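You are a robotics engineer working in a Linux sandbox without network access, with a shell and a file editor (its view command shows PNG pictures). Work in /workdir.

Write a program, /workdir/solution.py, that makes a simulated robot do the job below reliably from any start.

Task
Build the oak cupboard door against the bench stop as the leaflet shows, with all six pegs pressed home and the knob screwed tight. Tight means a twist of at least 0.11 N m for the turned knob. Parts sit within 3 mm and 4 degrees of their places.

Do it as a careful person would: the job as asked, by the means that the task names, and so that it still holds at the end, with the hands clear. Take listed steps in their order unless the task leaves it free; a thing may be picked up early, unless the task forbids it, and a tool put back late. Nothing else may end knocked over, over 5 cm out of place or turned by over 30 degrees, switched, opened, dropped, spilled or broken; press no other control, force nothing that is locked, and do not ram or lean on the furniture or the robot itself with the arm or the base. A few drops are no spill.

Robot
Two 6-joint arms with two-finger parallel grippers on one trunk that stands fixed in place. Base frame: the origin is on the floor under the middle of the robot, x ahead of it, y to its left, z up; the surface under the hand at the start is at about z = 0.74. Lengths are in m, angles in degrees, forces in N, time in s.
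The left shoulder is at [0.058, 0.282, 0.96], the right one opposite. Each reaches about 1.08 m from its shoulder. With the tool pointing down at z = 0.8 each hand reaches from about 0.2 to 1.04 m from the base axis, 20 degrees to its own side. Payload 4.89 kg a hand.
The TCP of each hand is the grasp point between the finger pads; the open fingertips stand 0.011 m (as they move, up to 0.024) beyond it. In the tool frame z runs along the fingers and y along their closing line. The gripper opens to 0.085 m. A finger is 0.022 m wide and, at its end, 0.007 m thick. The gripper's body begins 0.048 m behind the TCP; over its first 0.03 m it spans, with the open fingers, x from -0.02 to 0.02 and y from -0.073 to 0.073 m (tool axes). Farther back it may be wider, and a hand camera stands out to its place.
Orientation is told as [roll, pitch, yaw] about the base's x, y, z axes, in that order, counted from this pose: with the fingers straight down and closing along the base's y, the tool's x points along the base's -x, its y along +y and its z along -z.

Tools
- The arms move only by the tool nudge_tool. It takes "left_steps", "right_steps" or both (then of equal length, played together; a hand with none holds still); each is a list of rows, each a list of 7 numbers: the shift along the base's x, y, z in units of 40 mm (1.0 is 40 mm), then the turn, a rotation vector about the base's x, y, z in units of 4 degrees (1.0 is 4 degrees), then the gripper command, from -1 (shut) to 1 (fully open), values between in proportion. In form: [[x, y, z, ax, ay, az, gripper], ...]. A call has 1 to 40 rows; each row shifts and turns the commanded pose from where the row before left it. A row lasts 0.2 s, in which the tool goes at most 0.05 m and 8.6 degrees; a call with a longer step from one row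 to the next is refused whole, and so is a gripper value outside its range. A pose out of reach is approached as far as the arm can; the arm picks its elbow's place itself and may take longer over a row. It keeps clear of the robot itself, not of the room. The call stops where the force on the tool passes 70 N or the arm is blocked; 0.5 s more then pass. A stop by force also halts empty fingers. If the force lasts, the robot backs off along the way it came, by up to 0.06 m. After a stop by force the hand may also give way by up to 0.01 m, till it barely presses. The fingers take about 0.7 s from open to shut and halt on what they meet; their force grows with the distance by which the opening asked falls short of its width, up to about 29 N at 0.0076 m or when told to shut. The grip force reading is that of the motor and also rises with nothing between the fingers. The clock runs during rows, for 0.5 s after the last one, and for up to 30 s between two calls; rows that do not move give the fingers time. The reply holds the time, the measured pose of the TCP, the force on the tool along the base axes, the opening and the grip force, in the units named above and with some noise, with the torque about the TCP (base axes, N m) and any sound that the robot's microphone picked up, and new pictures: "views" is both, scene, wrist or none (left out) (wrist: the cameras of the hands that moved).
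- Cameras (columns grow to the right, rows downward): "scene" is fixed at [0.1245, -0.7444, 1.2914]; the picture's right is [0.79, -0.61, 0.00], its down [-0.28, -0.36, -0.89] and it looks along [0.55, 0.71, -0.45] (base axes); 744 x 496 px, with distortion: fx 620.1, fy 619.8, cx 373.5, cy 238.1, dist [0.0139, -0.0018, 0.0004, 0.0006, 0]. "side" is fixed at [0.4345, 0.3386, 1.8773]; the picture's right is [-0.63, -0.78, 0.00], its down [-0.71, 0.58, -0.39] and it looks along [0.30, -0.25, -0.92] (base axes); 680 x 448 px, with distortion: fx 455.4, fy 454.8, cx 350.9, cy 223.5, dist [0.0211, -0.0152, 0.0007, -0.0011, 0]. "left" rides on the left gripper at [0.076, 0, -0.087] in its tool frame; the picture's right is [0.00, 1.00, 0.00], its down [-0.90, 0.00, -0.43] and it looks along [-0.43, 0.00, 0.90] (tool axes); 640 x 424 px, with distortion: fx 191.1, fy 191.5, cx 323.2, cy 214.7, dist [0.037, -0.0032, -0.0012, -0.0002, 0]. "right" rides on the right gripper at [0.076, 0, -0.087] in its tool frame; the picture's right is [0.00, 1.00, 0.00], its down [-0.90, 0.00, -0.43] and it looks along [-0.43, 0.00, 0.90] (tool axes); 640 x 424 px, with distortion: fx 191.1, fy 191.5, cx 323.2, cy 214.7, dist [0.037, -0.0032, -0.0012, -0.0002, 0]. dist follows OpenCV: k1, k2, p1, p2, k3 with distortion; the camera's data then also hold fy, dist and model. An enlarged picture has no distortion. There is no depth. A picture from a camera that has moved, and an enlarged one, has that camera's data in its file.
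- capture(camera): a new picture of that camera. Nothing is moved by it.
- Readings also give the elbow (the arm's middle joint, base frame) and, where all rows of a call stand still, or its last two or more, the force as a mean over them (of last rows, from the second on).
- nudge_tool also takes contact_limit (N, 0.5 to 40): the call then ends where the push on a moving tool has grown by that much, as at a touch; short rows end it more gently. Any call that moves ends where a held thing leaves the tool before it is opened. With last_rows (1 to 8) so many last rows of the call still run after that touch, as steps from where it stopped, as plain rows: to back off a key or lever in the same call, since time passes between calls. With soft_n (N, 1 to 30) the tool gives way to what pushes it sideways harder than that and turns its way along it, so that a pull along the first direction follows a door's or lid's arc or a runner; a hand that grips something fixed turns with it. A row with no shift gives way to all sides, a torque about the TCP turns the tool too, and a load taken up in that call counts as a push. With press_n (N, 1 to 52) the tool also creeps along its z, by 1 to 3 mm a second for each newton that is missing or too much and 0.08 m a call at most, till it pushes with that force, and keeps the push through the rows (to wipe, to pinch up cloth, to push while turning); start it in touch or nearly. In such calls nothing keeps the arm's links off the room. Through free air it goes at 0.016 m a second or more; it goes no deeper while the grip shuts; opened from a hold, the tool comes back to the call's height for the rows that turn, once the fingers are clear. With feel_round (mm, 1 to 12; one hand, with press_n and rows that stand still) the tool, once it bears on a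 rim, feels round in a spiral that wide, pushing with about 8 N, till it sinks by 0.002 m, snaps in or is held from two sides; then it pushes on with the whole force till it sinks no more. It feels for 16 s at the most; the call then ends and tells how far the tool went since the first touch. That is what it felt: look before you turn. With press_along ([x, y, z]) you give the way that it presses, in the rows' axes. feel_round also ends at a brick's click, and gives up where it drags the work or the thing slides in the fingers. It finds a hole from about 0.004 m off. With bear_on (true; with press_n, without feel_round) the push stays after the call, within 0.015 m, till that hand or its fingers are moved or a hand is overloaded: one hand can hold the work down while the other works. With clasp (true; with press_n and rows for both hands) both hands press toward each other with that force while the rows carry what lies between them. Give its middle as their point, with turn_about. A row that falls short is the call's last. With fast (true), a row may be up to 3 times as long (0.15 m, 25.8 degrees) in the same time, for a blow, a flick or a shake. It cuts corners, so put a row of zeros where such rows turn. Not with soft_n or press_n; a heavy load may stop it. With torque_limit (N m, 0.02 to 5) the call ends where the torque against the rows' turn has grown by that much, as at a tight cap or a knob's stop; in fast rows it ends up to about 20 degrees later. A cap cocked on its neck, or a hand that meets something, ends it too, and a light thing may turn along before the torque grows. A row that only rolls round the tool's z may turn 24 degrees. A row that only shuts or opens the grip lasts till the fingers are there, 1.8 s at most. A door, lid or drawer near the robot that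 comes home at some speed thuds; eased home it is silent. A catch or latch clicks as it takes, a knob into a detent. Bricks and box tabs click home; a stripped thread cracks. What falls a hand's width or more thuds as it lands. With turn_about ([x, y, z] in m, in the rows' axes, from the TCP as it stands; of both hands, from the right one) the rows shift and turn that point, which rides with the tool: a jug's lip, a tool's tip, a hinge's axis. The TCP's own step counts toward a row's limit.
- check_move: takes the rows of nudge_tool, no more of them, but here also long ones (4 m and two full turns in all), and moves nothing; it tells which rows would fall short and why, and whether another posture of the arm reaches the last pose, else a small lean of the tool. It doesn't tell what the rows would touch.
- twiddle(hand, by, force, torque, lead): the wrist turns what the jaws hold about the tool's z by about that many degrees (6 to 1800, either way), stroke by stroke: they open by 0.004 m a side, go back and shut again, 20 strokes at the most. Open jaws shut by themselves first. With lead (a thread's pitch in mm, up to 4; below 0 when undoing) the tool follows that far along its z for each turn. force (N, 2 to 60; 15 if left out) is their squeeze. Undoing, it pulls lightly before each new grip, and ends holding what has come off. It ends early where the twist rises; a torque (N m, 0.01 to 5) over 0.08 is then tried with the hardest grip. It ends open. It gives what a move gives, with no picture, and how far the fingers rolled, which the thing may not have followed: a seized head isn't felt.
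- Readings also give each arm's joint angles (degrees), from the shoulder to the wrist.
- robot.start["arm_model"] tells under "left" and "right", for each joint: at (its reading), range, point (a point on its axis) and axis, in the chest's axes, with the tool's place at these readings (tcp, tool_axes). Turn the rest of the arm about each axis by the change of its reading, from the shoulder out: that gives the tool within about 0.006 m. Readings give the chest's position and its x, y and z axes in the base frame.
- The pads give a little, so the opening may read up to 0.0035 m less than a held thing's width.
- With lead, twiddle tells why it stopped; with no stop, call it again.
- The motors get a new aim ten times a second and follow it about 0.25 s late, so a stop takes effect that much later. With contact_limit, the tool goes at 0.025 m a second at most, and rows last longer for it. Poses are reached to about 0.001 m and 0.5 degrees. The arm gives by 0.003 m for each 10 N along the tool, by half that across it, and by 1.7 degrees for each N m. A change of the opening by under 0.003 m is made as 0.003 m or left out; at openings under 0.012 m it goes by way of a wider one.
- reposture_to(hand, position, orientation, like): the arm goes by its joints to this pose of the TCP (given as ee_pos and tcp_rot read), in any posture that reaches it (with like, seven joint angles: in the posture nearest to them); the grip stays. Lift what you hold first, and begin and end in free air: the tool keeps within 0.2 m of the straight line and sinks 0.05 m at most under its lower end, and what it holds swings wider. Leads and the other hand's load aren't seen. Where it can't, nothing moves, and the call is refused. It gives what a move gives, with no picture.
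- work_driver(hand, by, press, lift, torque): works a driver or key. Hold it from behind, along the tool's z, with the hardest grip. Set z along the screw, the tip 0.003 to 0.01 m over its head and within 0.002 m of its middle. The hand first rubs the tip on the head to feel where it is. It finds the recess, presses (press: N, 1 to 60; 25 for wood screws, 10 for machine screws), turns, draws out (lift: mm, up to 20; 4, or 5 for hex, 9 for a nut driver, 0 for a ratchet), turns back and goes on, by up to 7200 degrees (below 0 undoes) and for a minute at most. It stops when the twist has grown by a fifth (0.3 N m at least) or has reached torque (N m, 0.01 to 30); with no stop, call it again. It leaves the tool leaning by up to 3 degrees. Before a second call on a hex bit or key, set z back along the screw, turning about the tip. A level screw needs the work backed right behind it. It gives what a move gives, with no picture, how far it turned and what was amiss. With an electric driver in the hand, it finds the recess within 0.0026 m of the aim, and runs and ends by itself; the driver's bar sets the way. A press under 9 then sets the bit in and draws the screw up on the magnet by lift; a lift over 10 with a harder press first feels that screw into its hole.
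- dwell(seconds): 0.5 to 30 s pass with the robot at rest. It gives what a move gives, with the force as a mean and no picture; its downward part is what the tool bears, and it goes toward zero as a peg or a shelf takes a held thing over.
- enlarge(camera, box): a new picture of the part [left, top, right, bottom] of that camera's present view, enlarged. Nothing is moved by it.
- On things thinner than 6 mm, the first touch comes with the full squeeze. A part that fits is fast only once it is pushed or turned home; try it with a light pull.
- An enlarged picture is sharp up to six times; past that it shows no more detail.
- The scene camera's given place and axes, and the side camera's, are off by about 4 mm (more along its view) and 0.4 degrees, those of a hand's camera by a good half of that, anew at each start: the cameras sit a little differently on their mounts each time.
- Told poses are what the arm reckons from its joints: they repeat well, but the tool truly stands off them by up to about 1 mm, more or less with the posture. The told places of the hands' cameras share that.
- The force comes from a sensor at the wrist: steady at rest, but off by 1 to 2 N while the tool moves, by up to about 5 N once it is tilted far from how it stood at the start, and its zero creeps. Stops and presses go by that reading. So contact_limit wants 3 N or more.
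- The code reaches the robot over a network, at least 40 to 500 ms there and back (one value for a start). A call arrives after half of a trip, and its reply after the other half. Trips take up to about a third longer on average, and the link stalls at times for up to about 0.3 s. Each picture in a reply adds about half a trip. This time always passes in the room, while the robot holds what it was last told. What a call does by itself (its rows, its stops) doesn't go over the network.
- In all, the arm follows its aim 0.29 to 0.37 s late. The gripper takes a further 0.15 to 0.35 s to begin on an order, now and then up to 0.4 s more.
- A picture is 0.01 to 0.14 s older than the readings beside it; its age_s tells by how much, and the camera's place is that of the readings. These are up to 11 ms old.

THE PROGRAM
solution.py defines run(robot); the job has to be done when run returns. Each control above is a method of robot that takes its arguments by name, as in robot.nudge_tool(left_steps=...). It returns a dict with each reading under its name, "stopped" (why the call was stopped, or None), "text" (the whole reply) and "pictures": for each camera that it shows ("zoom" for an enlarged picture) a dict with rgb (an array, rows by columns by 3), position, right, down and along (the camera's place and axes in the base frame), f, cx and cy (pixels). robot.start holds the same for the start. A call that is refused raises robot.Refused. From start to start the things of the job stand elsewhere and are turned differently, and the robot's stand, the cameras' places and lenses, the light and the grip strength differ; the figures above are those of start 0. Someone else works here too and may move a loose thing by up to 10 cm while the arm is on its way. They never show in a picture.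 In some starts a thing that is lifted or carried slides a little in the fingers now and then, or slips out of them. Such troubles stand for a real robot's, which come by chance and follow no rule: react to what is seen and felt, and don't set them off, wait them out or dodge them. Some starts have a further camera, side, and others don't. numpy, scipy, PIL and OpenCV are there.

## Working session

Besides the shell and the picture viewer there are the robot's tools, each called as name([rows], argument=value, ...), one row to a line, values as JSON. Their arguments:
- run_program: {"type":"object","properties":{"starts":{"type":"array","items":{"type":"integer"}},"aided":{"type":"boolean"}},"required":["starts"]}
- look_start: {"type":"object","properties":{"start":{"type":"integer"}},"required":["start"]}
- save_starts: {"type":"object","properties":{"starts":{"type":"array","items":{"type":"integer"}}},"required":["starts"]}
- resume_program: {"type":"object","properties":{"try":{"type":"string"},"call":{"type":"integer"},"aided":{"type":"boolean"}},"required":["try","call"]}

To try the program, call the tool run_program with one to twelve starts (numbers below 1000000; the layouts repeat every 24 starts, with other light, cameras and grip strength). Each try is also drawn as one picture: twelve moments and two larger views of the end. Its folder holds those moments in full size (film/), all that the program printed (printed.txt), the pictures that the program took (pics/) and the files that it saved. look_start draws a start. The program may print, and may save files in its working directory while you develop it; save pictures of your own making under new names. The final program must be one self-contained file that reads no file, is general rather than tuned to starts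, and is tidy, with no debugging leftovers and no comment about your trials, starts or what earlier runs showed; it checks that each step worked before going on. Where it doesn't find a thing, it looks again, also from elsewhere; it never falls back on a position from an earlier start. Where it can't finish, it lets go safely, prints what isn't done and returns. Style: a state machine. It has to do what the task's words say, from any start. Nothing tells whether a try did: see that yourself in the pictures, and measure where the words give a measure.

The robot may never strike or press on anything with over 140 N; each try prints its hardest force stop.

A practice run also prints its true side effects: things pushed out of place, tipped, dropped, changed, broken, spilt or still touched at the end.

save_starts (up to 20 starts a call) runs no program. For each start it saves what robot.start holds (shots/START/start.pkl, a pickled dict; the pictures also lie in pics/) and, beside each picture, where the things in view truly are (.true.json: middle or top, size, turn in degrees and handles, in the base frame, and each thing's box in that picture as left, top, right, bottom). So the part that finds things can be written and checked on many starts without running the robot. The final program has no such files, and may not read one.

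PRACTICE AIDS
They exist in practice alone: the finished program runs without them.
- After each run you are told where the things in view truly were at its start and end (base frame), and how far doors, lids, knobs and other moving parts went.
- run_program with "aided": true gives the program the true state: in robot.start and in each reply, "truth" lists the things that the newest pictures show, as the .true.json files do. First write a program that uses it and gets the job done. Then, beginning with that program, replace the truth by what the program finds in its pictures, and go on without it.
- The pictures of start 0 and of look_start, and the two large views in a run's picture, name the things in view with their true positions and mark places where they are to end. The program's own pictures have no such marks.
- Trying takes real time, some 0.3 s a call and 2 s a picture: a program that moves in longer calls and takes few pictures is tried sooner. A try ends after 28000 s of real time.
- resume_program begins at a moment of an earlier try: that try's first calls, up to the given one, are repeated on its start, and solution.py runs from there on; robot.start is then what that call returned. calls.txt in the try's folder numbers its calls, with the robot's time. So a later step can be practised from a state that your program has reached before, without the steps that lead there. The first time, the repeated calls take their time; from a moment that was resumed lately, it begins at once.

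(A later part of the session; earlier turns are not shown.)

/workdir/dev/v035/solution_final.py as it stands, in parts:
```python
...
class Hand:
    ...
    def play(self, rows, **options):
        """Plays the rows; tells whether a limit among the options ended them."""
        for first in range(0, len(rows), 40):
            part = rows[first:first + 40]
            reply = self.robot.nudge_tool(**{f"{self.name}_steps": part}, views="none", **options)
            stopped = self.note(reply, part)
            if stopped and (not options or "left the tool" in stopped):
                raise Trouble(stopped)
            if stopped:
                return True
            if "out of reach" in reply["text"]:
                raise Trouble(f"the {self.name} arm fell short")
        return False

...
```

run_program(starts=[500028,500029,500030,500031,500032,500033,500034,500035,500036,500037,500038,500039])

```text
start 500028: the program ran to its end; ended at 1342 s after 471 calls; force stops 0; side effects: none; picture: runs/039_start500028/film.png
truly, at the start (base frame, m): closing stile middle [0.635, 0.09, 0.755], turned 93.0 degrees; end rail middle [0.662, 0.293, 0.75], turned -88.0 degrees; middle rail middle [0.779, -0.021, 0.75], turned 171.0 degrees; end rail middle [0.821, 0.489, 0.75], turned 110.0 degrees; tongued board middle [0.617, -0.224, 0.75], turned -71.0 degrees; tongued board middle [0.724, -0.546, 0.75], turned -124.0 degrees; tongued board middle [0.714, -0.236, 0.75], turned -101.0 degrees; tongued board middle [0.65, -0.374, 0.75], turned -87.0 degrees; tongued board middle [0.807, -0.217, 0.75], turned 82.0 degrees; tongued board middle [0.757, -0.402, 0.75], turned -98.0 degrees; joint peg middle [0.701, 0.382, 0.747], turned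 -105.0 degrees; joint peg middle [0.829, 0.29, 0.762], turned -90.0 degrees; joint peg middle [0.833, 0.175, 0.747], turned -109.0 degrees; joint peg middle [1.03, 0.372, 0.747], turned -40.0 degrees; joint peg middle [0.908, 0.34, 0.747], turned -89.0 degrees; joint peg middle [0.91, 0.189, 0.747], turned -106.0 degrees
truly, at the end (base frame, m): closing stile middle [0.719, -0.001, 0.755], turned 90.0 degrees; end rail middle [0.8, 0.125, 0.75], turned -90.0 degrees; middle rail middle [0.8, 0.0, 0.75], turned 90.0 degrees; end rail middle [0.8, -0.125, 0.75], turned 90.0 degrees; tongued board middle [0.84, -0.063, 0.75], turned -90.0 degrees; tongued board middle [0.76, 0.062, 0.75], turned -90.0 degrees; tongued board middle [0.84, 0.062, 0.75], turned -90.0 degrees; tongued board middle [0.8, 0.062, 0.75], turned -90.0 degrees; tongued board middle [0.8, -0.063, 0.75], turned 90.0 degrees; tongued board middle [0.76, -0.063, 0.75], turned -90.0 degrees; joint peg middle [0.724, -0.001, 0.76], turned -104.0 degrees; joint peg middle [0.876, 0.125, 0.76], turned -90.0 degrees; joint peg middle [0.876, 0.0, 0.76], turned -136.0 degrees; joint peg middle [0.876, -0.125, 0.76], turned 100.0 degrees; joint peg middle [0.724, 0.124, 0.76], turned -132.0 degrees; joint peg middle [0.724, -0.126, 0.76], turned -135.0 degrees
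the rails in the hinge stile: the rail is not where it was
The door is built.

start 500029: the program ran to its end; ended at 1101 s after 445 calls; force stops 0; side effects: none; picture: runs/039_start500029/film.png
truly, at the start (base frame, m): closing stile middle [0.647, -0.137, 0.755], turned -172.0 degrees; end rail middle [0.63, 0.02, 0.75], turned -24.0 degrees; middle rail middle [0.635, 0.165, 0.75], turned -90.0 degrees; end rail middle [0.623, 0.29, 0.75], turned -1.0 degrees; tongued board middle [0.57, -0.266, 0.75], turned 164.0 degrees; tongued board middle [0.567, -0.419, 0.75], turned -126.0 degrees; tongued board middle [0.665, -0.288, 0.75], turned -89.0 degrees; tongued board middle [0.68, -0.465, 0.75], turned -102.0 degrees; tongued board middle [0.746, -0.253, 0.75], turned -121.0 degrees; tongued board middle [0.777, -0.504, 0.75], turned -118.0 degrees; joint peg middle [0.687, 0.318, 0.747], turned -13.0 degrees; joint peg middle [0.731, 0.265, 0.747], turned -90.0 degrees; joint peg middle [0.716, 0.05, 0.747], turned 109.0 degrees; joint peg middle [0.827, 0.297, 0.762], turned -84.0 degrees; joint peg middle [0.831, 0.252, 0.762], turned -84.0 degrees; joint peg middle [0.821, 0.179, 0.747], turned -105.0 degrees
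truly, at the end (base frame, m): closing stile middle [0.669, -0.05, 0.755], turned 90.0 degrees; end rail middle [0.75, 0.075, 0.75], turned -90.0 degrees; middle rail middle [0.75, -0.05, 0.75], turned -90.0 degrees; end rail middle [0.75, -0.175, 0.75], turned 90.0 degrees; tongued board middle [0.79, -0.112, 0.75], turned 90.0 degrees; tongued board middle [0.75, 0.013, 0.75], turned -90.0 degrees; tongued board middle [0.79, 0.013, 0.75], turned -90.0 degrees; tongued board middle [0.71, -0.112, 0.75], turned -90.0 degrees; tongued board middle [0.75, -0.112, 0.75], turned -90.0 degrees; tongued board middle [0.71, 0.013, 0.75], turned -90.0 degrees; joint peg middle [0.674, -0.05, 0.76], turned 40.0 degrees; joint peg middle [0.674, 0.075, 0.76], turned -85.0 degrees; joint peg middle [0.826, -0.175, 0.76], turned 105.0 degrees; joint peg middle [0.826, 0.075, 0.76], turned -84.0 degrees; joint peg middle [0.826, -0.05, 0.76], turned -84.0 degrees; joint peg middle [0.674, -0.175, 0.76], turned -44.0 degrees
The door is built.

start 500030: the program ran to its end; ended at 1183 s after 475 calls; force stops 0; side effects: none; picture: runs/039_start500030/film.png
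truly, at the start (base frame, m): closing stile middle [0.661, -0.017, 0.755], turned 103.0 degrees; end rail middle [0.662, 0.24, 0.75], turned -81.0 degrees; middle rail middle [0.685, 0.165, 0.75], turned -90.0 degrees; end rail middle [0.704, 0.363, 0.75], turned 121.0 degrees; tongued board middle [0.636, -0.26, 0.75], turned -91.0 degrees; tongued board middle [0.589, -0.437, 0.75], turned 97.0 degrees; tongued board middle [0.735, -0.341, 0.75], turned 87.0 degrees; tongued board middle [0.676, -0.507, 0.75], turned 106.0 degrees; tongued board middle [0.772, -0.214, 0.75], turned -83.0 degrees; tongued board middle [0.925, -0.486, 0.75], turned 168.0 degrees; joint peg middle [0.845, 0.36, 0.747], turned 117.0 degrees; joint peg middle [0.79, 0.228, 0.747], turned -107.0 degrees; joint peg middle [0.782, 0.094, 0.747], turned 90.0 degrees; joint peg middle [0.98, 0.354, 0.747], turned -111.0 degrees; joint peg middle [1.044, 0.253, 0.747], turned 162.0 degrees; joint peg middle [0.983, 0.106, 0.747], turned -48.0 degrees
truly, at the end (base frame, m): closing stile middle [0.719, -0.05, 0.755], turned 90.0 degrees; end rail middle [0.8, 0.075, 0.75], turned -90.0 degrees; middle rail middle [0.8, -0.05, 0.75], turned -90.0 degrees; end rail middle [0.8, -0.175, 0.75], turned 90.0 degrees; tongued board middle [0.84, -0.113, 0.75], turned -90.0 degrees; tongued board middle [0.8, 0.013, 0.75], turned 90.0 degrees; tongued board middle [0.8, -0.112, 0.75], turned 90.0 degrees; tongued board middle [0.76, -0.112, 0.75], turned 90.0 degrees; tongued board middle [0.84, 0.012, 0.75], turned -90.0 degrees; tongued board middle [0.76, 0.013, 0.75], turned 90.0 degrees; joint peg middle [0.724, 0.075, 0.76], turned 157.0 degrees; joint peg middle [0.724, -0.175, 0.76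], turned 178.0 degrees; joint peg middle [0.876, -0.051, 0.76], turned 113.0 degrees; joint peg middle [0.724, -0.05, 0.76], turned -121.0 degrees; joint peg middle [0.876, 0.074, 0.76], turned 140.0 degrees; joint peg middle [0.876, -0.176, 0.76], turned 167.0 degrees
The door is built.

start 500031: the program ran to its end; ended at 1139 s after 514 calls; force stops 0; side effects: none; picture: runs/039_start500031/film.png
truly, at the start (base frame, m): closing stile middle [0.656, 0.108, 0.755], turned 137.0 degrees; end rail middle [0.619, 0.334, 0.75], turned -94.0 degrees; middle rail middle [0.635, 0.265, 0.75], turned -90.0 degrees; end rail middle [0.783, 0.543, 0.75], turned 130.0 degrees; tongued board middle [0.532, -0.112, 0.75], turned -82.0 degrees; tongued board middle [0.577, -0.273, 0.75], turned 8.0 degrees; tongued board middle [0.618, -0.134, 0.75], turned -100.0 degrees; tongued board middle [0.678, -0.256, 0.75], turned -102.0 degrees; tongued board middle [0.729, -0.125, 0.75], turned -28.0 degrees; tongued board middle [0.88, -0.252, 0.75], turned -104.0 degrees; joint peg middle [0.681, 0.437, 0.747], turned 10.0 degrees; joint peg middle [0.743, 0.365, 0.747], turned 84.0 degrees; joint peg middle [0.787, 0.311, 0.762], turned -90.0 degrees; joint peg middle [1.008, 0.377, 0.747], turned 87.0 degrees; joint peg middle [0.9, 0.351, 0.747], turned 146.0 degrees; joint peg middle [0.815, 0.248, 0.747], turned 39.0 degrees
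truly, at the end (base frame, m): closing stile middle [0.669, 0.05, 0.755], turned 90.0 degrees; end rail middle [0.75, 0.175, 0.75], turned -90.0 degrees; middle rail middle [0.75, 0.05, 0.75], turned -90.0 degrees; end rail middle [0.75, -0.075, 0.75], turned 90.0 degrees; tongued board middle [0.79, 0.112, 0.75], turned -90.0 degrees; tongued board middle [0.75, -0.013, 0.75], turned -90.0 degrees; tongued board middle [0.79, -0.013, 0.75], turned -90.0 degrees; tongued board middle [0.71, -0.013, 0.75], turned -90.0 degrees; tongued board middle [0.75, 0.112, 0.75], turned -90.0 degrees; tongued board middle [0.71, 0.113, 0.75], turned -90.0 degrees; joint peg middle [0.674, 0.05, 0.76], turned 20.0 degrees; joint peg middle [0.826, -0.076, 0.761], turned 80.0 degrees; joint peg middle [0.826, 0.049, 0.76], turned -89.0 degrees; joint peg middle [0.674, 0.175, 0.76], turned 82.0 degrees; joint peg middle [0.826, 0.174, 0.76], turned 144.0 degrees; joint peg middle [0.674, -0.075, 0.76], turned 21.0 degrees
the rails in the hinge stile: stopped in row 8 (right hand): the held thing left the tool; the commanded pose is now the measured one
The door is built.

start 500032: the program ran to its end; ended at 1071 s after 443 calls; force stops 0; side effects: none; picture: runs/039_start500032/film.png
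truly, at the start (base frame, m): closing stile middle [0.614, -0.033, 0.755], turned 64.0 degrees; end rail middle [0.592, 0.29, 0.75], turned -82.0 degrees; middle rail middle [0.62, 0.154, 0.75], turned -96.0 degrees; end rail middle [0.634, 0.498, 0.75], turned -128.0 degrees; tongued board middle [0.522, -0.241, 0.75], turned 25.0 degrees; tongued board middle [0.532, -0.423, 0.75], turned -67.0 degrees; tongued board middle [0.609, -0.269, 0.75], turned -91.0 degrees; tongued board middle [0.63, -0.44, 0.75], turned -98.0 degrees; tongued board middle [0.741, -0.225, 0.75], turned -168.0 degrees; tongued board middle [0.865, -0.407, 0.75], turned 19.0 degrees; joint peg middle [0.823, 0.373, 0.747], turned -74.0 degrees; joint peg middle [0.729, 0.29, 0.762], turned -90.0 degrees; joint peg middle [0.804, 0.186, 0.747], turned -27.0 degrees; joint peg middle [0.778, 0.419, 0.747], turned 100.0 degrees; joint peg middle [0.908, 0.268, 0.747], turned -72.0 degrees; joint peg middle [0.957, 0.234, 0.747], turned -96.0 degrees
truly, at the end (base frame, m): closing stile middle [0.619, 0.0, 0.755], turned 90.0 degrees; end rail middle [0.7, 0.125, 0.75], turned -90.0 degrees; middle rail middle [0.7, 0.0, 0.75], turned -90.0 degrees; end rail middle [0.7, -0.125, 0.75], turned 90.0 degrees; tongued board middle [0.741, -0.062, 0.75], turned -90.0 degrees; tongued board middle [0.661, -0.063, 0.75], turned -90.0 degrees; tongued board middle [0.701, -0.063, 0.75], turned -90.0 degrees; tongued board middle [0.701, 0.062, 0.75], turned -90.0 degrees; tongued board middle [0.741, 0.063, 0.75], turned 90.0 degrees; tongued board middle [0.661, 0.062, 0.75], turned -90.0 degrees; joint peg middle [0.624, 0.0, 0.76], turned -78.0 degrees; joint peg middle [0.776, 0.0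, 0.76], turned -91.0 degrees; joint peg middle [0.624, -0.125, 0.76], turned -161.0 degrees; joint peg middle [0.776, 0.125, 0.76], turned 100.0 degrees; joint peg middle [0.776, -0.125, 0.76], turned -139.0 degrees; joint peg middle [0.624, 0.125, 0.76], turned -96.0 degrees
the rails in the hinge stile: the rail is not where it was
The door is built.

start 500033: the program ran to its end; ended at 1323 s after 548 calls; force stops 0; side effects: none; picture: runs/039_start500033/film.png
truly, at the start (base frame, m): closing stile middle [0.709, 0.089, 0.755], turned 104.0 degrees; end rail middle [0.789, 0.566, 0.75], turned 65.0 degrees; middle rail middle [0.618, 0.332, 0.75], turned -112.0 degrees; end rail middle [0.633, 0.517, 0.75], turned 174.0 degrees; tongued board middle [0.593, -0.1, 0.75], turned -108.0 degrees; tongued board middle [0.537, -0.218, 0.75], turned -89.0 degrees; tongued board middle [0.681, -0.122, 0.75], turned -82.0 degrees; tongued board middle [0.634, -0.301, 0.75], turned -101.0 degrees; tongued board middle [0.837, -0.175, 0.75], turned -90.0 degrees; tongued board middle [0.749, -0.293, 0.75], turned -66.0 degrees; joint peg middle [0.885, 0.38, 0.747], turned 6.0 degrees; joint peg middle [0.744, 0.35, 0.747], turned -86.0 degrees; joint peg middle [0.764, 0.274, 0.747], turned -66.0 degrees; joint peg middle [0.972, 0.398, 0.747], turned -140.0 degrees; joint peg middle [0.896, 0.434, 0.747], turned 146.0 degrees; joint peg middle [0.946, 0.34, 0.747], turned 122.0 degrees
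truly, at the end (base frame, m): closing stile middle [0.669, 0.1, 0.755], turned 90.0 degrees; end rail middle [0.75, -0.025, 0.75], turned 90.0 degrees; middle rail middle [0.75, 0.1, 0.75], turned -90.0 degrees; end rail middle [0.75, 0.225, 0.75], turned -90.0 degrees; tongued board middle [0.789, 0.038, 0.75], turned -90.0 degrees; tongued board middle [0.749, 0.038, 0.75], turned -90.0 degrees; tongued board middle [0.79, 0.163, 0.75], turned -91.0 degrees; tongued board middle [0.709, 0.038, 0.75], turned -90.0 degrees; tongued board middle [0.75, 0.163, 0.75], turned -91.0 degrees; tongued board middle [0.71, 0.163, 0.75], turned -91.0 degrees; joint peg middle [0.826, -0.025, 0.76], turned 79.0 degrees; joint peg middle [0.674, -0.025, 0.76], turned -115.0 degrees; joint peg middle [0.826, 0.1, 0.76], turned -101.0 degrees; joint peg middle [0.674, 0.1, 0.76], turned -113.0 degrees; joint peg middle [0.674, 0.225, 0.76], turned 145.0 degrees; joint peg middle [0.826, 0.225, 0.76], turned 122.0 degrees
calibrating the cameras: the left camera could not be calibrated
the pegs in the closing stile: stopped in row 11 (left hand): the held thing left the tool; the commanded pose is now the measured one
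The door is built.

start 500034: the program ran to its end; ended at 1405 s after 578 calls; force stops 0; side effects: none; picture: runs/039_start500034/film.png
truly, at the start (base frame, m): closing stile middle [0.702, 0.143, 0.755], turned -157.0 degrees; end rail middle [1.04, 0.417, 0.75], turned -169.0 degrees; middle rail middle [0.713, 0.286, 0.75], turned -83.0 degrees; end rail middle [0.754, 0.532, 0.75], turned -79.0 degrees; tongued board middle [0.626, -0.091, 0.75], turned 55.0 degrees; tongued board middle [0.595, -0.314, 0.75], turned 99.0 degrees; tongued board middle [0.826, -0.229, 0.75], turned -4.0 degrees; tongued board middle [0.698, -0.336, 0.75], turned 84.0 degrees; tongued board middle [0.748, -0.029, 0.75], turned -89.0 degrees; tongued board middle [0.914, -0.345, 0.75], turned 33.0 degrees; joint peg middle [0.838, 0.404, 0.762], turned -92.0 degrees; joint peg middle [0.743, 0.387, 0.747], turned 72.0 degrees; joint peg middle [0.936, 0.167, 0.747], turned -114.0 degrees; joint peg middle [0.88, 0.402, 0.762], turned -92.0 degrees; joint peg middle [0.878, 0.357, 0.762], turned -92.0 degrees; joint peg middle [0.859, 0.253, 0.747], turned -163.0 degrees
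truly, at the end (base frame, m): closing stile middle [0.719, 0.05, 0.755], turned 90.0 degrees; end rail middle [0.8, -0.074, 0.75], turned 90.0 degrees; middle rail middle [0.8, 0.051, 0.75], turned -90.0 degrees; end rail middle [0.8, 0.176, 0.75], turned -90.0 degrees; tongued board middle [0.841, -0.011, 0.75], turned 90.0 degrees; tongued board middle [0.8, 0.113, 0.75], turned 90.0 degrees; tongued board middle [0.801, -0.012, 0.75], turned -90.0 degrees; tongued board middle [0.761, -0.012, 0.75], turned 90.0 degrees; tongued board middle [0.84, 0.113, 0.75], turned -90.0 degrees; tongued board middle [0.76, 0.113, 0.75], turned 90.0 degrees; joint peg middle [0.876, -0.074, 0.76], turned -92.0 degrees; joint peg middle [0.724, -0.075, 0.76], turned -145.0 degrees; joint peg middle [0.724, 0.175, 0.76], turned -128.0 degrees; joint peg middle [0.876, 0.176, 0.76], turned -92.0 degrees; joint peg middle [0.876, 0.051, 0.76], turned -91.0 degrees; joint peg middle [0.724, 0.05, 0.76], turned 171.0 degrees
the rails in the hinge stile: the rail was pushed aside and has to be looked for
the rails in the hinge stile: the rail was pushed aside and has to be looked for
the rails in the hinge stile: stopped in row 11 (left hand): the held thing left the tool; the commanded pose is now the measured one
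the pegs in the hinge stile: the peg is not where it was
the boards in their grooves: stopped in row 5 (right hand): the held thing left the tool; the commanded pose is now the measured one
The door is built.

start 500035: the program ran to its end; ended at 2262 s after 1272 calls; force stops 0; side effects: salt peg2 on the floor; picture: runs/039_start500035/film.png
truly, at the start (base frame, m): closing stile middle [0.554, -0.11, 0.755], turned 94.0 degrees; end rail middle [0.63, 0.223, 0.75], turned 53.0 degrees; middle rail middle [0.604, 0.087, 0.75], turned -83.0 degrees; end rail middle [0.66, -0.118, 0.75], turned 158.0 degrees; tongued board middle [0.583, -0.32, 0.75], turned -86.0 degrees; tongued board middle [0.576, -0.443, 0.75], turned 27.0 degrees; tongued board middle [0.652, -0.274, 0.75], turned -92.0 degrees; tongued board middle [0.675, -0.528, 0.75], turned -82.0 degrees; tongued board middle [0.823, -0.34, 0.75], turned 175.0 degrees; tongued board middle [0.827, -0.495, 0.75], turned -65.0 degrees; joint peg middle [0.845, 0.327, 0.747], turned -129.0 degrees; joint peg middle [0.747, 0.196, 0.747], turned 87.0 degrees; joint peg middle [0.779, 0.09, 0.747], turned -86.0 degrees; joint peg middle [0.941, 0.272, 0.747], turned 167.0 degrees; joint peg middle [0.935, 0.188, 0.747], turned -101.0 degrees; joint peg middle [0.862, 0.115, 0.747], turned -14.0 degrees
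truly, at the end (base frame, m): closing stile middle [0.668, -0.101, 0.755], turned 90.0 degrees; end rail middle [0.749, 0.024, 0.75], turned -90.0 degrees; middle rail middle [0.75, -0.101, 0.75], turned -90.0 degrees; end rail middle [0.75, -0.226, 0.75], turned 90.0 degrees; tongued board middle [0.791, -0.164, 0.75], turned -90.0 degrees; tongued board middle [0.751, -0.038, 0.75], turned 90.0 degrees; tongued board middle [0.791, -0.038, 0.75], turned -90.0 degrees; tongued board middle [0.711, -0.164, 0.75], turned -90.0 degrees; tongued board middle [0.751, -0.163, 0.75], turned 90.0 degrees; tongued board middle [0.711, -0.038, 0.75], turned -90.0 degrees; joint peg middle [0.826, -0.226, 0.76], turned -154.0 degrees; joint peg middle [0.826, 0.024, 0.76], turned 116.0 degrees; joint peg middle [0.233, 0.13, 0.007], turned -71.0 degrees; joint peg middle [0.826, -0.101, 0.76], turned 164.0 degrees; joint peg middle [0.673, 0.024, 0.76], turned 131.0 degrees; joint peg middle [0.673, -0.101, 0.76], turned 55.0 degrees
the rails in the hinge stile: stopped in row 22 (left hand): the held thing left the tool; the commanded pose is now the measured one
Looking again for: peg
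Looking again for: peg
the pegs in the hinge stile: the peg does not stand in its place
Looking again for: peg
Looking again for: peg
the boards in their grooves: stopped in row 6 (right hand): the held thing left the tool; the commanded pose is now the measured one
Looking again for: peg
Looking again for: peg
the boards in their grooves: stopped in row 10 (right hand): the held thing left the tool; the commanded pose is now the measured one
Looking again for: peg
Looking again for: peg
the closing stile on the rails: the peg was pushed aside and has to be looked for
Looking again for: peg
Looking again for: peg
the pegs in the closing stile: a part for this step was not found
Looking again for: peg
Looking again for: peg
the pegs in the closing stile: a part for this step was not found
Looking again for: peg
Looking again for: peg
the pegs in the closing stile: a part for this step was not found
Looking again for: peg
the pegs in the closing stile: the peg is not where it was
Looking again for: peg
Looking again for: peg
the pegs in the closing stile: a part for this step was not found
Looking again for: peg
Looking again for: peg
the pegs in the closing stile: a part for this step was not found
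Looking again for: peg
Looking again for: peg
the pegs in the closing stile: a part for this step was not found
Looking again for: peg
Looking again for: peg
the pegs in the closing stile: a part for this step was not found
Looking again for: peg
Looking again for: peg
the pegs in the closing stile: a part for this step was not found
Not done: the pegs in the closing stile; the knob screwed tight; the door against the stop

start 500036: the program ran to its end; ended at 1074 s after 456 calls; force stops 0; side effects: none; picture: runs/039_start500036/film.png
truly, at the start (base frame, m): closing stile middle [0.576, 0.005, 0.755], turned 67.0 degrees; end rail middle [0.632, 0.225, 0.75], turned -91.0 degrees; middle rail middle [0.731, -0.028, 0.75], turned -166.0 degrees; end rail middle [0.631, 0.366, 0.75], turned 136.0 degrees; tongued board middle [0.603, -0.216, 0.75], turned -85.0 degrees; tongued board middle [0.576, -0.351, 0.75], turned -173.0 degrees; tongued board middle [0.665, -0.29, 0.75], turned -89.0 degrees; tongued board middle [0.64, -0.473, 0.75], turned -76.0 degrees; tongued board middle [0.736, -0.196, 0.75], turned 72.0 degrees; tongued board middle [0.745, -0.408, 0.75], turned -106.0 degrees; joint peg middle [0.831, 0.349, 0.747], turned 98.0 degrees; joint peg middle [0.749, 0.265, 0.747], turned 97.0 degrees; joint peg middle [0.755, 0.128, 0.747], turned -86.0 degrees; joint peg middle [0.925, 0.225, 0.747], turned -91.0 degrees; joint peg middle [0.821, 0.24, 0.762], turned -90.0 degrees; joint peg middle [0.861, 0.233, 0.747], turned 85.0 degrees
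truly, at the end (base frame, m): closing stile middle [0.669, -0.05, 0.755], turned 90.0 degrees; end rail middle [0.75, 0.075, 0.75], turned -90.0 degrees; middle rail middle [0.75, -0.05, 0.75], turned 90.0 degrees; end rail middle [0.75, -0.175, 0.75], turned 90.0 degrees; tongued board middle [0.789, -0.112, 0.75], turned -90.0 degrees; tongued board middle [0.75, 0.013, 0.75], turned 90.0 degrees; tongued board middle [0.79, 0.013, 0.75], turned -90.0 degrees; tongued board middle [0.71, 0.013, 0.75], turned -90.0 degrees; tongued board middle [0.749, -0.112, 0.75], turned 90.0 degrees; tongued board middle [0.709, -0.112, 0.75], turned -90.0 degrees; joint peg middle [0.674, -0.05, 0.76], turned 100.0 degrees; joint peg middle [0.674, -0.175, 0.76], turned 50.0 degrees; joint peg middle [0.826, -0.175, 0.76], turned 89.0 degrees; joint peg middle [0.826, 0.075, 0.76], turned -119.0 degrees; joint peg middle [0.826, -0.05, 0.76], turned -90.0 degrees; joint peg middle [0.674, 0.075, 0.76], turned 54.0 degrees
The door is built.

start 500037: the program ran to its end; ended at 982 s after 441 calls; force stops 0; side effects: none; picture: runs/039_start500037/film.png
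truly, at the start (base frame, m): closing stile middle [0.561, 0.007, 0.755], turned 100.0 degrees; end rail middle [0.646, 0.252, 0.75], turned -89.0 degrees; middle rail middle [0.691, 0.015, 0.75], turned 4.0 degrees; end rail middle [0.758, 0.417, 0.75], turned -138.0 degrees; tongued board middle [0.573, -0.307, 0.75], turned 53.0 degrees; tongued board middle [0.565, -0.42, 0.75], turned 5.0 degrees; tongued board middle [0.675, -0.192, 0.75], turned -74.0 degrees; tongued board middle [0.667, -0.462, 0.75], turned -70.0 degrees; tongued board middle [0.88, -0.324, 0.75], turned -102.0 degrees; tongued board middle [0.882, -0.461, 0.75], turned -68.0 degrees; joint peg middle [0.774, 0.277, 0.762], turned -87.0 degrees; joint peg middle [0.662, 0.174, 0.747], turned -64.0 degrees; joint peg middle [0.754, 0.127, 0.747], turned 135.0 degrees; joint peg middle [0.656, 0.314, 0.747], turned -174.0 degrees; joint peg middle [0.895, 0.106, 0.747], turned -107.0 degrees; joint peg middle [0.89, 0.055, 0.747], turned -172.0 degrees
truly, at the end (base frame, m): closing stile middle [0.669, -0.049, 0.755], turned 90.0 degrees; end rail middle [0.75, 0.076, 0.75], turned -90.0 degrees; middle rail middle [0.75, -0.049, 0.75], turned -90.0 degrees; end rail middle [0.75, -0.174, 0.75], turned 90.0 degrees; tongued board middle [0.79, 0.013, 0.75], turned 90.0 degrees; tongued board middle [0.75, 0.014, 0.75], turned -90.0 degrees; tongued board middle [0.79, -0.112, 0.75], turned -90.0 degrees; tongued board middle [0.71, -0.111, 0.75], turned -90.0 degrees; tongued board middle [0.75, -0.111, 0.75], turned -90.0 degrees; tongued board middle [0.71, 0.014, 0.75], turned -90.0 degrees; joint peg middle [0.826, -0.05, 0.76], turned -87.0 degrees; joint peg middle [0.674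, -0.049, 0.76], turned -103.0 degrees; joint peg middle [0.826, -0.175, 0.76], turned 156.0 degrees; joint peg middle [0.826, 0.075, 0.76], turned 179.0 degrees; joint peg middle [0.674, 0.076, 0.76], turned -104.0 degrees; joint peg middle [0.674, -0.174, 0.76], turned -176.0 degrees
The door is built.

start 500038: the program ran to its end; ended at 1074 s after 466 calls; force stops 0; side effects: none; picture: runs/039_start500038/film.png
truly, at the start (base frame, m): closing stile middle [0.445, -0.063, 0.755], turned 86.0 degrees; end rail middle [0.538, 0.216, 0.75], turned -109.0 degrees; middle rail middle [0.538, -0.052, 0.75], turned 12.0 degrees; end rail middle [0.649, 0.368, 0.75], turned 96.0 degrees; tongued board middle [0.585, -0.213, 0.75], turned -90.0 degrees; tongued board middle [0.456, -0.431, 0.75], turned 175.0 degrees; tongued board middle [0.513, -0.314, 0.75], turned -68.0 degrees; tongued board middle [0.588, -0.474, 0.75], turned -73.0 degrees; tongued board middle [0.642, -0.331, 0.75], turned -71.0 degrees; tongued board middle [0.823, -0.453, 0.75], turned -69.0 degrees; joint peg middle [0.679, 0.235, 0.762], turned -90.0 degrees; joint peg middle [0.679, 0.19, 0.762], turned -90.0 degrees; joint peg middle [0.666, -0.004, 0.747], turned 9.0 degrees; joint peg middle [0.833, 0.293, 0.747], turned 10.0 degrees; joint peg middle [0.831, 0.2, 0.747], turned 35.0 degrees; joint peg middle [0.665, 0.044, 0.747], turned -107.0 degrees
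truly, at the end (base frame, m): closing stile middle [0.569, -0.098, 0.755], turned 90.0 degrees; end rail middle [0.65, 0.026, 0.75], turned -90.0 degrees; middle rail middle [0.65, -0.099, 0.75], turned 90.0 degrees; end rail middle [0.65, -0.224, 0.75], turned 90.0 degrees; tongued board middle [0.65, -0.036, 0.75], turned -90.0 degrees; tongued board middle [0.65, -0.161, 0.75], turned 90.0 degrees; tongued board middle [0.69, -0.161, 0.75], turned -90.0 degrees; tongued board middle [0.61, -0.161, 0.75], turned -90.0 degrees; tongued board middle [0.69, -0.036, 0.75], turned -90.0 degrees; tongued board middle [0.61, -0.036, 0.75], turned -90.0 degrees; joint peg middle [0.726, 0.026, 0.76], turned -90.0 degrees; joint peg middle [0.726, -0.099, 0.76], turned -89.0 degrees; joint peg middle [0.726, -0.224, 0.76], turned 75.0 degrees; joint peg middle [0.574, -0.223, 0.76], turned 64.0 degrees; joint peg middle [0.574, 0.027, 0.76], turned 45.0 degrees; joint peg middle [0.574, -0.098, 0.76], turned -104.0 degrees
the rails in the hinge stile: the peg is not where it was
The door is built.

start 500039: the program ran to its end; ended at 1078 s after 463 calls; force stops 0; side effects: none; picture: runs/039_start500039/film.png
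truly, at the start (base frame, m): closing stile middle [0.623, 0.008, 0.755], turned 91.0 degrees; end rail middle [0.803, 0.529, 0.75], turned -118.0 degrees; middle rail middle [0.738, 0.128, 0.75], turned 177.0 degrees; end rail middle [0.589, 0.28, 0.75], turned 167.0 degrees; tongued board middle [0.616, -0.221, 0.75], turned -28.0 degrees; tongued board middle [0.614, -0.339, 0.75], turned -43.0 degrees; tongued board middle [0.706, -0.108, 0.75], turned -75.0 degrees; tongued board middle [0.727, -0.298, 0.75], turned -99.0 degrees; tongued board middle [0.804, -0.155, 0.75], turned 148.0 degrees; tongued board middle [0.885, -0.367, 0.75], turned -134.0 degrees; joint peg middle [0.7, 0.296, 0.747], turned -133.0 degrees; joint peg middle [0.829, 0.34, 0.762], turned -90.0 degrees; joint peg middle [0.812, 0.195, 0.747], turned 108.0 degrees; joint peg middle [1.009, 0.329, 0.747], turned -81.0 degrees; joint peg middle [0.871, 0.34, 0.762], turned -90.0 degrees; joint peg middle [0.93, 0.276, 0.747], turned -17.0 degrees
truly, at the end (base frame, m): closing stile middle [0.719, 0.048, 0.755], turned 90.0 degrees; end rail middle [0.8, -0.076, 0.75], turned 90.0 degrees; middle rail middle [0.8, 0.049, 0.75], turned -90.0 degrees; end rail middle [0.8, 0.174, 0.75], turned -90.0 degrees; tongued board middle [0.841, -0.014, 0.75], turned -90.0 degrees; tongued board middle [0.761, -0.014, 0.75], turned -90.0 degrees; tongued board middle [0.801, -0.014, 0.75], turned -90.0 degrees; tongued board middle [0.8, 0.111, 0.75], turned -90.0 degrees; tongued board middle [0.84, 0.111, 0.75], turned 90.0 degrees; tongued board middle [0.76, 0.111, 0.75], turned -90.0 degrees; joint peg middle [0.724, 0.048, 0.76], turned -139.0 degrees; joint peg middle [0.876,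 0.049, 0.76], turned -90.0 degrees; joint peg middle [0.876, -0.076, 0.76], turned 122.0 degrees; joint peg middle [0.724, -0.077, 0.76], turned -107.0 degrees; joint peg middle [0.876, 0.174, 0.76], turned -90.0 degrees; joint peg middle [0.724, 0.173, 0.76], turned 34.0 degrees
The door is built.
```

```bash
cd /workdir; cd runs/039_start500035; ls film; awk '$1>=60 && $1<=135' calls.txt | tr '\n' ';' | sed 's/nudge_tool/N/g; s/enlarge/E/g; s/ s / /g'
```

```text
00_0s.png
01_57s.png
02_119s.png
03_199s.png
04_321s.png
05_495s.png
06_803s.png
07_999s.png
08_1232s.png
09_1526s.png
10_1882s.png
11_2262s.png
60 116.3 N;61 116.6 E;62 119.3 N;63 119.5 E;64 123.3 N;65 123.5 E;66 130.4 N;67 130.7 E;68 133.8 N;69 134.1 E;70 138.6 N;71 142.2 N;72 142.5 E;73 145.6 N;74 145.9 E;75 148.6 N;76 148.9 E;77 152.0 N;78 152.3 E;79 157.2 N;80 157.5 E;81 160.4 N;82 162.8 N;83 167.6 N;84 170.1 N;85 171.6 N;86 171.9 E;87 175.8 N;88 176.1 E;89 179.0 N;90 181.2 N;91 184.4 N;92 186.8 N;93 188.3 N;94 188.6 E;95 189.2 E;96 190.5 N;97 192.7 N;98 194.2 N;99 197.9 N;100 199.4 N;101 202.2 N;102 202.5 E;103 208.4 N;104 208.7 E;105 212.0 N;106 213.5 N;107 215.1 N;108 217.4 N;109 219.8 N;110 221.3 N;111 221.6 E;112 225.8 N;113 226.1 E;114 229.0 N;115 231.2 N;116 236.4 N;117 242.7 N;118 246.2 N;119 246.5 E;120 246.9 E;121 249.4 N;122 249.7 E;123 250.2 E;124 252.4 N;125 252.8 E;126 253.2 E;127 256.5 N;128 256.8 E;129 257.2 E;130 259.5 N;131 259.8 E;132 260.2 E;133 262.6 N;134 262.9 E;135 263.3 E;
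```

View /workdir/runs/039_start500035/film.png

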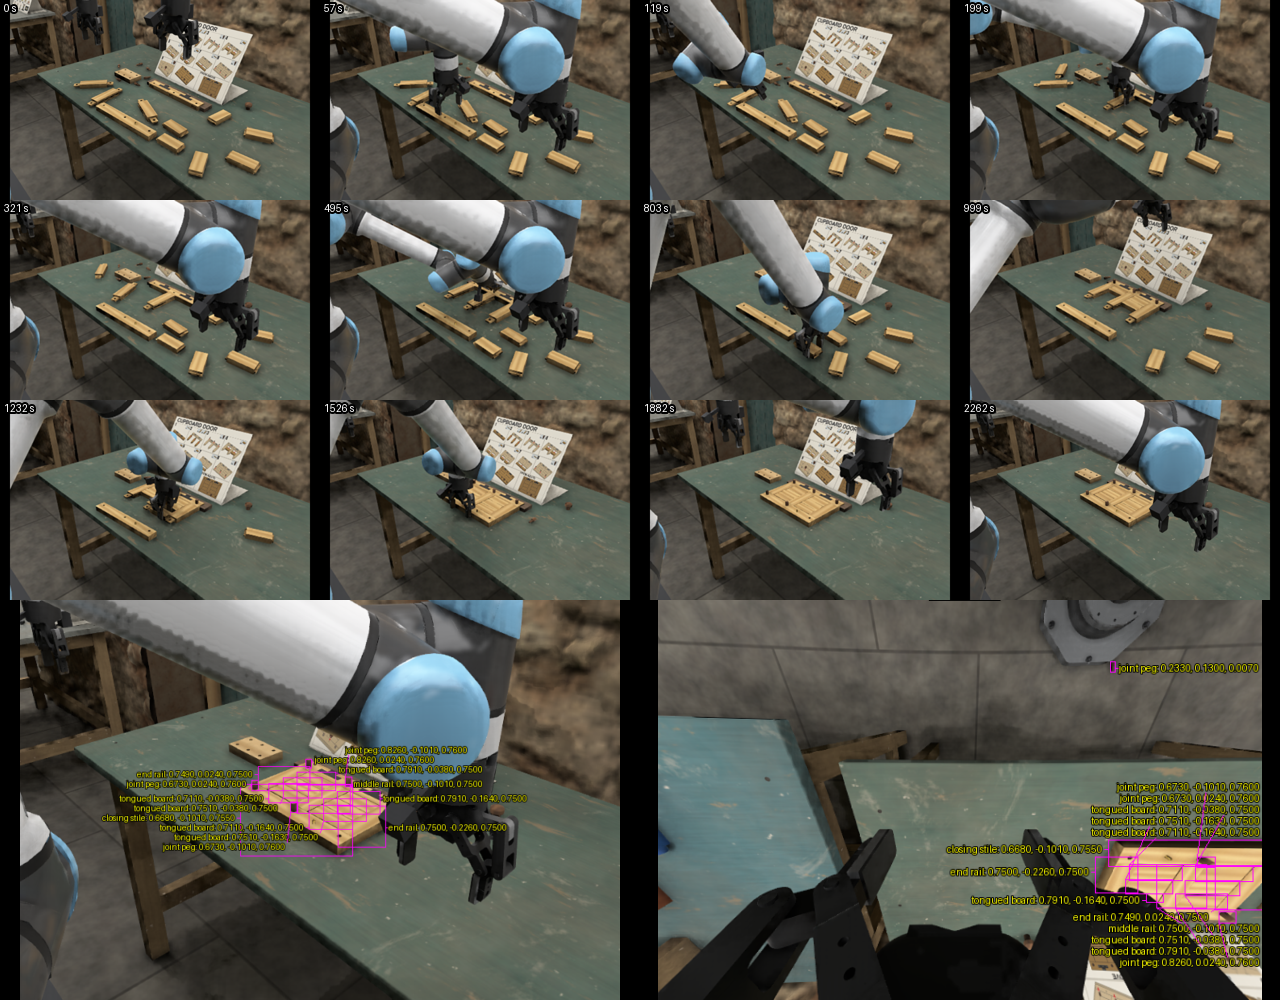

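```bash
cd /workdir/runs; grep -h "^>> lay peg\|^>> lay knob" 03[1356]_start*/trace.txt | cut -c1-170 | head -50; echo; grep -n "lay peg" -A8 036_start67/trace.txt | cut -c1-200 | head -14
```

```text
>> lay peg left (868.5 255.1 6.6 y-162.8 p-0 r0) aim [17.0, 0.0, 0.0] gap 0.024 cost 0.14 to (740.0 330.0 6.3 y180.0 p-0 r0) [-0.0, 0.0, 0.0]
>> lay peg left (949.7 225.5 6.6 y-153.4 p-0 r0) aim [27.0, 20.0, 0.0] gap 0.024 cost 0.28 to (760.0 330.0 6.3 y-135.0 p-0 r0) [45.0, 20.0, 0.0]
>> lay knob right (962.5 -177.5 20.0 y0.0 p90 r0) aim [0.0, 20.0, 0.0] gap 0.039 cost 0.31 to (780.0 -190.0 20.0 y0.0 p90 r0) [0.0, 20.0, 0.0]
>> lay peg left (702.9 179.8 6.6 y-171.1 p-0 r0) aim [9.0, 0.0, 0.0] gap 0.024 cost 0.15 to (700.0 270.0 6.3 y180.0 p-0 r0) [-0.0, 0.0, 0.0]
>> lay peg left (826.6 128.2 6.6 y118.8 p-0 r0) aim [-61.0, 0.0, 0.0] gap 0.024 cost 0.17 to (780.0 270.0 6.3 y90.0 p-0 r0) [-90.0, 0.0, 0.0]
>> lay peg left (1015.1 310.1 6.6 y112.5 p-0 r0) aim [-67.0, 45.0, 0.0] gap 0.024 cost 0.29 to (760.0 310.0 6.3 y90.0 p-0 r0) [-90.0, 45.0, 0.0]
>> lay peg left (1072.7 279.2 6.6 y116.5 p-0 r0) aim [-71.0, 44.0, 11.0] gap 0.024 cost 2.74 to (760.0 270.0 6.3 y90.0 p-0 r0) [-98.0, 44.0, 11.0]
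>> lay knob right (995.3 -240.7 20.0 y0.0 p90 r0) aim [0.0, 20.0, 0.0] gap 0.039 cost 0.33 to (780.0 -230.0 20.0 y0.0 p90 r0) [0.0, 20.0, 0.0]
>> lay peg left (824.1 299.0 6.6 y-170.4 p-0 r0) aim [10.0, 0.0, 0.0] gap 0.024 cost 0.12 to (840.0 270.0 6.3 y45.0 p-0 r0) [-135.0, 0.0, 0.0]
>> lay knob left (717.6 -24.4 20.0 y0.0 p90 r0) aim [80.0, 0.0, 0.0] gap 0.039 cost 0.11 to (580.0 -110.0 20.0 y0.0 p90 r0) [80.0, 0.0, 0.0]
>> lay peg left (828.6 399.6 6.6 y-130.0 p-0 r0) aim [50.0, 0.0, 0.0] gap 0.024 cost 0.16 to (840.0 390.0 6.3 y45.0 p-0 r0) [-135.0, 0.0, 0.0]
>> lay peg left (935.6 392.4 6.6 y-97.9 p-0 r0) aim [-98.0, 0.0, 0.0] gap 0.024 cost 0.15 to (840.0 390.0 6.3 y-90.0 p-0 r0) [-90.0, 0.0, 0.0]
>> lay peg left (692.3 460.4 6.6 y-116.8 p-0 r0) aim [-117.0, 0.0, 0.0] gap 0.019 cost 0.40 to (660.0 450.0 6.3 y-135.0 p-0 r0) [-135.0, 0.0, 0.0]
>> lay peg left (632.7 101.2 6.6 y144.5 p-0 r0) aim [-36.0, 0.0, 0.0] gap 0.024 cost 0.22 to (640.0 330.0 6.3 y135.0 p-0 r0) [-45.0, 0.0, 0.0]
>> lay peg left (933.3 328.5 6.6 y33.7 p-0 r0) aim [-56.0, 0.0, 0.0] gap 0.047 cost 2.45 to (640.0 290.0 6.3 y45.0 p-0 r0) [-45.0, 0.0, 0.0]
>> lay peg left (689.9 390.3 6.6 y-109.4 p-0 r0) aim [-19.0, 0.0, 0.0] gap 0.047 cost 2.30 to (660.0 390.0 6.3 y-90.0 p-0 r0) [-0.0, 0.0, 0.0]
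>> lay peg left (816.5 310.2 6.6 y-26.6 p-0 r0) aim [153.0, 0.0, 0.0] gap 0.024 cost 0.18 to (640.0 290.0 6.3 y-45.0 p-0 r0) [135.0, 0.0, 0.0]
>> lay peg left (794.5 427.1 6.6 y154.4 p-0 r0) aim [154.0, 0.0, 0.0] gap 0.024 cost 0.30 to (800.0 450.0 6.3 y135.0 p-0 r0) [135.0, 0.0, 0.0]
>> lay peg left (749.2 179.7 6.6 y83.4 p-0 r0) aim [-97.0, 0.0, 0.0] gap 0.024 cost 0.16 to (720.0 310.0 6.3 y135.0 p-0 r0) [-45.0, 0.0, 0.0]
>> lay peg left (924.2 420.2 6.6 y-156.7 p-0 r0) aim [23.0, 0.0, 0.0] gap 0.024 cost 0.22 to (700.0 350.0 6.3 y-135.0 p-0 r0) [45.0, 0.0, 0.0]
>> lay peg left (821.8 164.7 6.6 y52.3 p-0 r0) aim [52.0, 0.0, 0.0] gap 0.024 cost 0.16 to (780.0 210.0 6.3 y90.0 p-0 r0) [90.0, 0.0, 0.0]
>> lay peg left (926.6 173.1 6.6 y-57.7 p-0 r0) aim [32.0, 20.0, 0.0] gap 0.047 cost 2.47 to (740.0 250.0 6.3 y-45.0 p-0 r0) [45.0, 20.0, 0.0]
>> lay peg left (1065.5 216.5 6.6 y-65.3 p-0 r0) aim [107.0, -44.0, -11.0] gap 0.024 cost 2.75 to (760.0 250.0 6.3 y-90.0 p-0 r0) [82.0, -44.0, -11.0]
>> lay peg left (899.2 230.0 6.6 y59.2 p-0 r0) aim [-31.0, 0.0, 0.0] gap 0.047 cost 2.70 to (760.0 230.0 6.3 y90.0 p-0 r0) [0.0, 0.0, 0.0]
>> lay peg left (792.4 276.0 6.6 y150.9 p-0 r0) aim [-29.0, 0.0, 0.0] gap 0.024 cost 0.11 to (780.0 290.0 6.3 y135.0 p-0 r0) [-45.0, 0.0, 0.0]
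>> lay peg left (836.7 183.3 6.6 y-108.2 p-0 r0) aim [-108.0, 0.0, 0.0] gap 0.024 cost 0.18 to (760.0 230.0 6.3 y-90.0 p-0 r0) [-90.0, 0.0, 0.0]
>> lay peg left (918.9 338.6 6.6 y-179.2 p-0 r0) aim [1.0, 0.0, 0.0] gap 0.024 cost 0.18 to (780.0 390.0 6.3 y-135.0 p-0 r0) [45.0, 0.0, 0.0]
>> lay peg left (913.8 196.0 6.6 y-109.2 p-0 r0) aim [71.0, 0.0, 0.0] gap 0.024 cost 0.14 to (760.0 230.0 6.3 y-135.0 p-0 r0) [45.0, 0.0, 0.0]
>> lay peg left (718.9 39.8 6.6 y109.0 p-0 r0) aim [109.0, 0.0, 0.0] gap 0.024 cost 0.17 to (680.0 230.0 6.3 y90.0 p-0 r0) [90.0, 0.0, 0.0]
>> lay peg left (781.9 84.8 6.6 y90.5 p-0 r0) aim [-89.0, 0.0, 0.0] gap 0.024 cost 0.11 to (740.0 170.0 6.3 y90.0 p-0 r0) [-90.0, 0.0, 0.0]
>> lay peg left (1053.7 250.1 6.6 y160.6 p-0 r0) aim [-19.0, 45.0, 0.0] gap 0.024 cost 0.37 to (740.0 270.0 6.3 y90.0 p-0 r0) [-90.0, 45.0, -0.0]
>> lay peg left (983.8 364.2 6.6 y-110.6 p-0 r0) aim [-111.0, -45.0, 0.0] gap 0.024 cost 0.30 to (780.0 350.0 6.3 y-135.0 p-0 r0) [-135.0, -45.0, 0.0]
>> lay peg left (849.0 352.1 6.6 y117.1 p-0 r0) aim [-63.0, 0.0, 0.0] gap 0.024 cost 0.14 to (800.0 370.0 6.3 y135.0 p-0 r0) [-45.0, 0.0, 0.0]
>> lay peg left (792.4 238.6 6.6 y-106.6 p-0 r0) aim [-17.0, 45.0, 0.0] gap 0.047 cost 2.35 to (760.0 250.0 6.3 y-90.0 p-0 r0) [-0.0, 45.0, 0.0]
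>> lay peg left (718.8 39.9 6.6 y108.9 p-0 r0) aim [109.0, 0.0, 0.0] gap 0.024 cost 0.17 to (680.0 230.0 6.3 y90.0 p-0 r0) [90.0, 0.0, 0.0]
>> lay peg left (826.7 161.0 6.6 y165.8 p-0 r0) aim [-104.0, 0.0, 0.0] gap 0.047 cost 2.41 to (720.0 170.0 6.3 y180.0 p-0 r0) [-90.0, 0.0, 0.0]
>> lay peg left (909.0 345.4 6.6 y145.6 p-0 r0) aim [-34.0, 0.0, 0.0] gap 0.024 cost 0.21 to (720.0 310.0 6.3 y135.0 p-0 r0) [-45.0, 0.0, 0.0]
>> lay peg left (808.0 240.9 6.6 y39.6 p-0 r0) aim [-50.0, 0.0, 0.0] gap 0.047 cost 2.33 to (700.0 270.0 6.3 y45.0 p-0 r0) [-45.0, 0.0, 0.0]
>> lay peg left (1007.6 366.6 6.6 y89.4 p-0 r0) aim [-91.0, 0.0, 8.0] gap 0.024 cost 2.67 to (720.0 330.0 6.3 y90.0 p-0 r0) [-90.0, -0.0, 8.0]
>> lay knob right (982.5 -137.1 20.0 y0.0 p90 r0) aim [20.0, 20.0, 0.0] gap 0.039 cost 0.34 to (780.0 -190.0 20.0 y0.0 p90 r0) [20.0, 20.0, -0.0]
>> lay peg left (957.0 243.4 6.6 y-95.8 p-0 r0) aim [84.0, -20.0, 0.0] gap 0.024 cost 0.35 to (660.0 250.0 6.3 y-90.0 p-0 r0) [90.0, -20.0, -0.0]
>> lay peg left (794.9 191.0 6.6 y-27.0 p-0 r0) aim [63.0, 0.0, 0.0] gap 0.047 cost 2.48 to (640.0 250.0 6.3 y-45.0 p-0 r0) [45.0, 0.0, 0.0]
>> lay peg left (760.1 282.0 6.6 y-66.1 p-0 r0) aim [-66.0, 0.0, 0.0] gap 0.024 cost 0.12 to (680.0 330.0 6.3 y-45.0 p-0 r0) [-45.0, 0.0, 0.0]
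>> lay peg left (951.1 330.0 6.6 y121.6 p-0 r0) aim [122.0, -20.0, 0.0] gap 0.024 cost 0.25 to (680.0 330.0 6.3 y135.0 p-0 r0) [135.0, -20.0, -0.0]
>> lay peg left (743.3 358.7 6.6 y-85.7 p-0 r0) aim [4.0, 0.0, 0.0] gap 0.047 cost 2.28 to (700.0 350.0 6.3 y-90.0 p-0 r0) [-0.0, 0.0, 0.0]
>> lay peg left (905.1 426.8 6.6 y146.2 p-0 r0) aim [146.0, 0.0, 0.0] gap 0.024 cost 0.21 to (700.0 370.0 6.3 y135.0 p-0 r0) [135.0, 0.0, 0.0]
>> lay peg left (979.4 404.2 6.6 y-139.0 p-0 r0) aim [41.0, 20.0, 0.0] gap 0.024 cost 0.28 to (700.0 370.0 6.3 y-135.0 p-0 r0) [45.0, 20.0, -0.0]
>> lay peg left (868.7 254.6 6.6 y-163.2 p-0 r0) aim [17.0, 0.0, 0.0] gap 0.024 cost 0.14 to (740.0 330.0 6.3 y180.0 p-0 r0) [-0.0, 0.0, 0.0]
>> lay peg left (942.0 213.9 6.6 y-132.9 p-0 r0) aim [47.0, 20.0, 0.0] gap 0.024 cost 0.48 to (760.0 290.0 6.3 y-135.0 p-0 r0) [45.0, 20.0, -0.0]
>> lay knob right (963.1 -178.0 20.0 y0.0 p90 r0) aim [-0.0, 20.0, 0.0] gap 0.039 cost 0.31 to (780.0 -190.0 20.0 y0.0 p90 r0) [-0.0, 20.0, 0.0]

148:>> lay peg left (777.6 100.2 6.6 y-86.0 p-0 r0) aim [-86.0, 0.0, 0.0] gap 0.024 cost 0.11 to (720.0 130.0 6.3 y-90.0 p-0 r0) [-90.0, 0.0, 0.0]
149->> reach peg left (777.6 100.2 6.6 y-86.0 p-0 r0) aim [-86.0, 0.0, 0.0] gap 0.024 cost 0.08 
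150-#103 nudge_tool {} L n19 d[86.8, 200.3, -40.2] g-0.43 -> [0.7775, 0.1006, 0.8084] [-0.2, 0.0, -85.9] F[-0.4, 0.1, 0.4] T[-0.06, -0.08, -0.01] gap 0.0244 t=185.0 (3.6s)
151-#104 enlarge {'camera': 'left', 'box': [264, 188, 386, 268]} (0.8s)
152->> fit peg v 104 (778.4 99.8 6.6 y-86.1 p-0 r0) d [0.8, -0.4, 0.0] h1.00 s1.00
153-#105 nudge_tool {'contact_limit': 4} L n3 d[0.8, -0.5, -47.9] g-0.43 -> [0.7786, 0.0998, 0.764] [-0.2, 0.0, -86.5] F[-0.2, 0.0, 0.9] T[-0.04, -0.03, 0.01] gap 0.0244 t=188.1 STOP stopped in row 3 
154-#106 nudge_tool {} L n3 d[-0.2, -0.0, 1.0] g-0.43 -> [0.7783, 0.0995, 0.7651] [0.3, 0.1, -86.0] F[-0.6, 0.0, 0.4] T[-0.04, -0.09, -0.02] gap 0.0244 t=189.4 (1.8s)
155-#107 nudge_tool {} L n1 d[0.0, 0.0, 0.0] g-1.00 -> [0.7783, 0.0995, 0.7651] [0.3, 0.1, -86.0] F[-0.4, 0.0, 0.5] T[-0.03, -0.07, -0.02] gap 0.0132 t=190.7 (1.0s)
156-#108 nudge_tool {} L n7 d[-58.4, 30.1, 28.4] g-1.00 -> [0.7199, 0.1299, 0.7931] [0.0, 0.2, -89.7] F[-0.6, -0.1, 0.5] T[-0.03, -0.11, 0.01] gap 0.0132 t=192.8 (2.0s)
--
275:>> lay peg left (950.3 269.6 6.6 y167.8 p-0 r0) aim [-12.0, 20.0, 0.0] gap 0.024 cost 0.30 to (680.0 190.0 6.3 y180.0 p-0 r0) [-0.0, 20.0, -0.0]
276->> reach peg left (950.3 269.6 6.6 y167.8 p-0 r0) aim [-12.0, 20.0, 0.0] gap 0.024 cost 0.15 
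277-#182 nudge_tool {} R n17 d[-324.6, -448.8, 113.3] g1.00 -> [0.5008, -0.5505, 0.9498] [0.1, 0.0, 0.4] F[0.1, 0.6, -0.6] T[-0.08, 0.04, -0.03] gap 0.0848 t=354.2 (4.0s)
278-#183 nudge_tool {} L n18 d[446.2, -279.5, -137.4] g-0.43 -> [0.9473, 0.27, 0.8105] [0.0, -19.8, -12.2] F[-0.1, 0.0, -0.1] T[-0.03, -0.02, -0.03] gap 0.0244 t=358.5 (3.4s)
```

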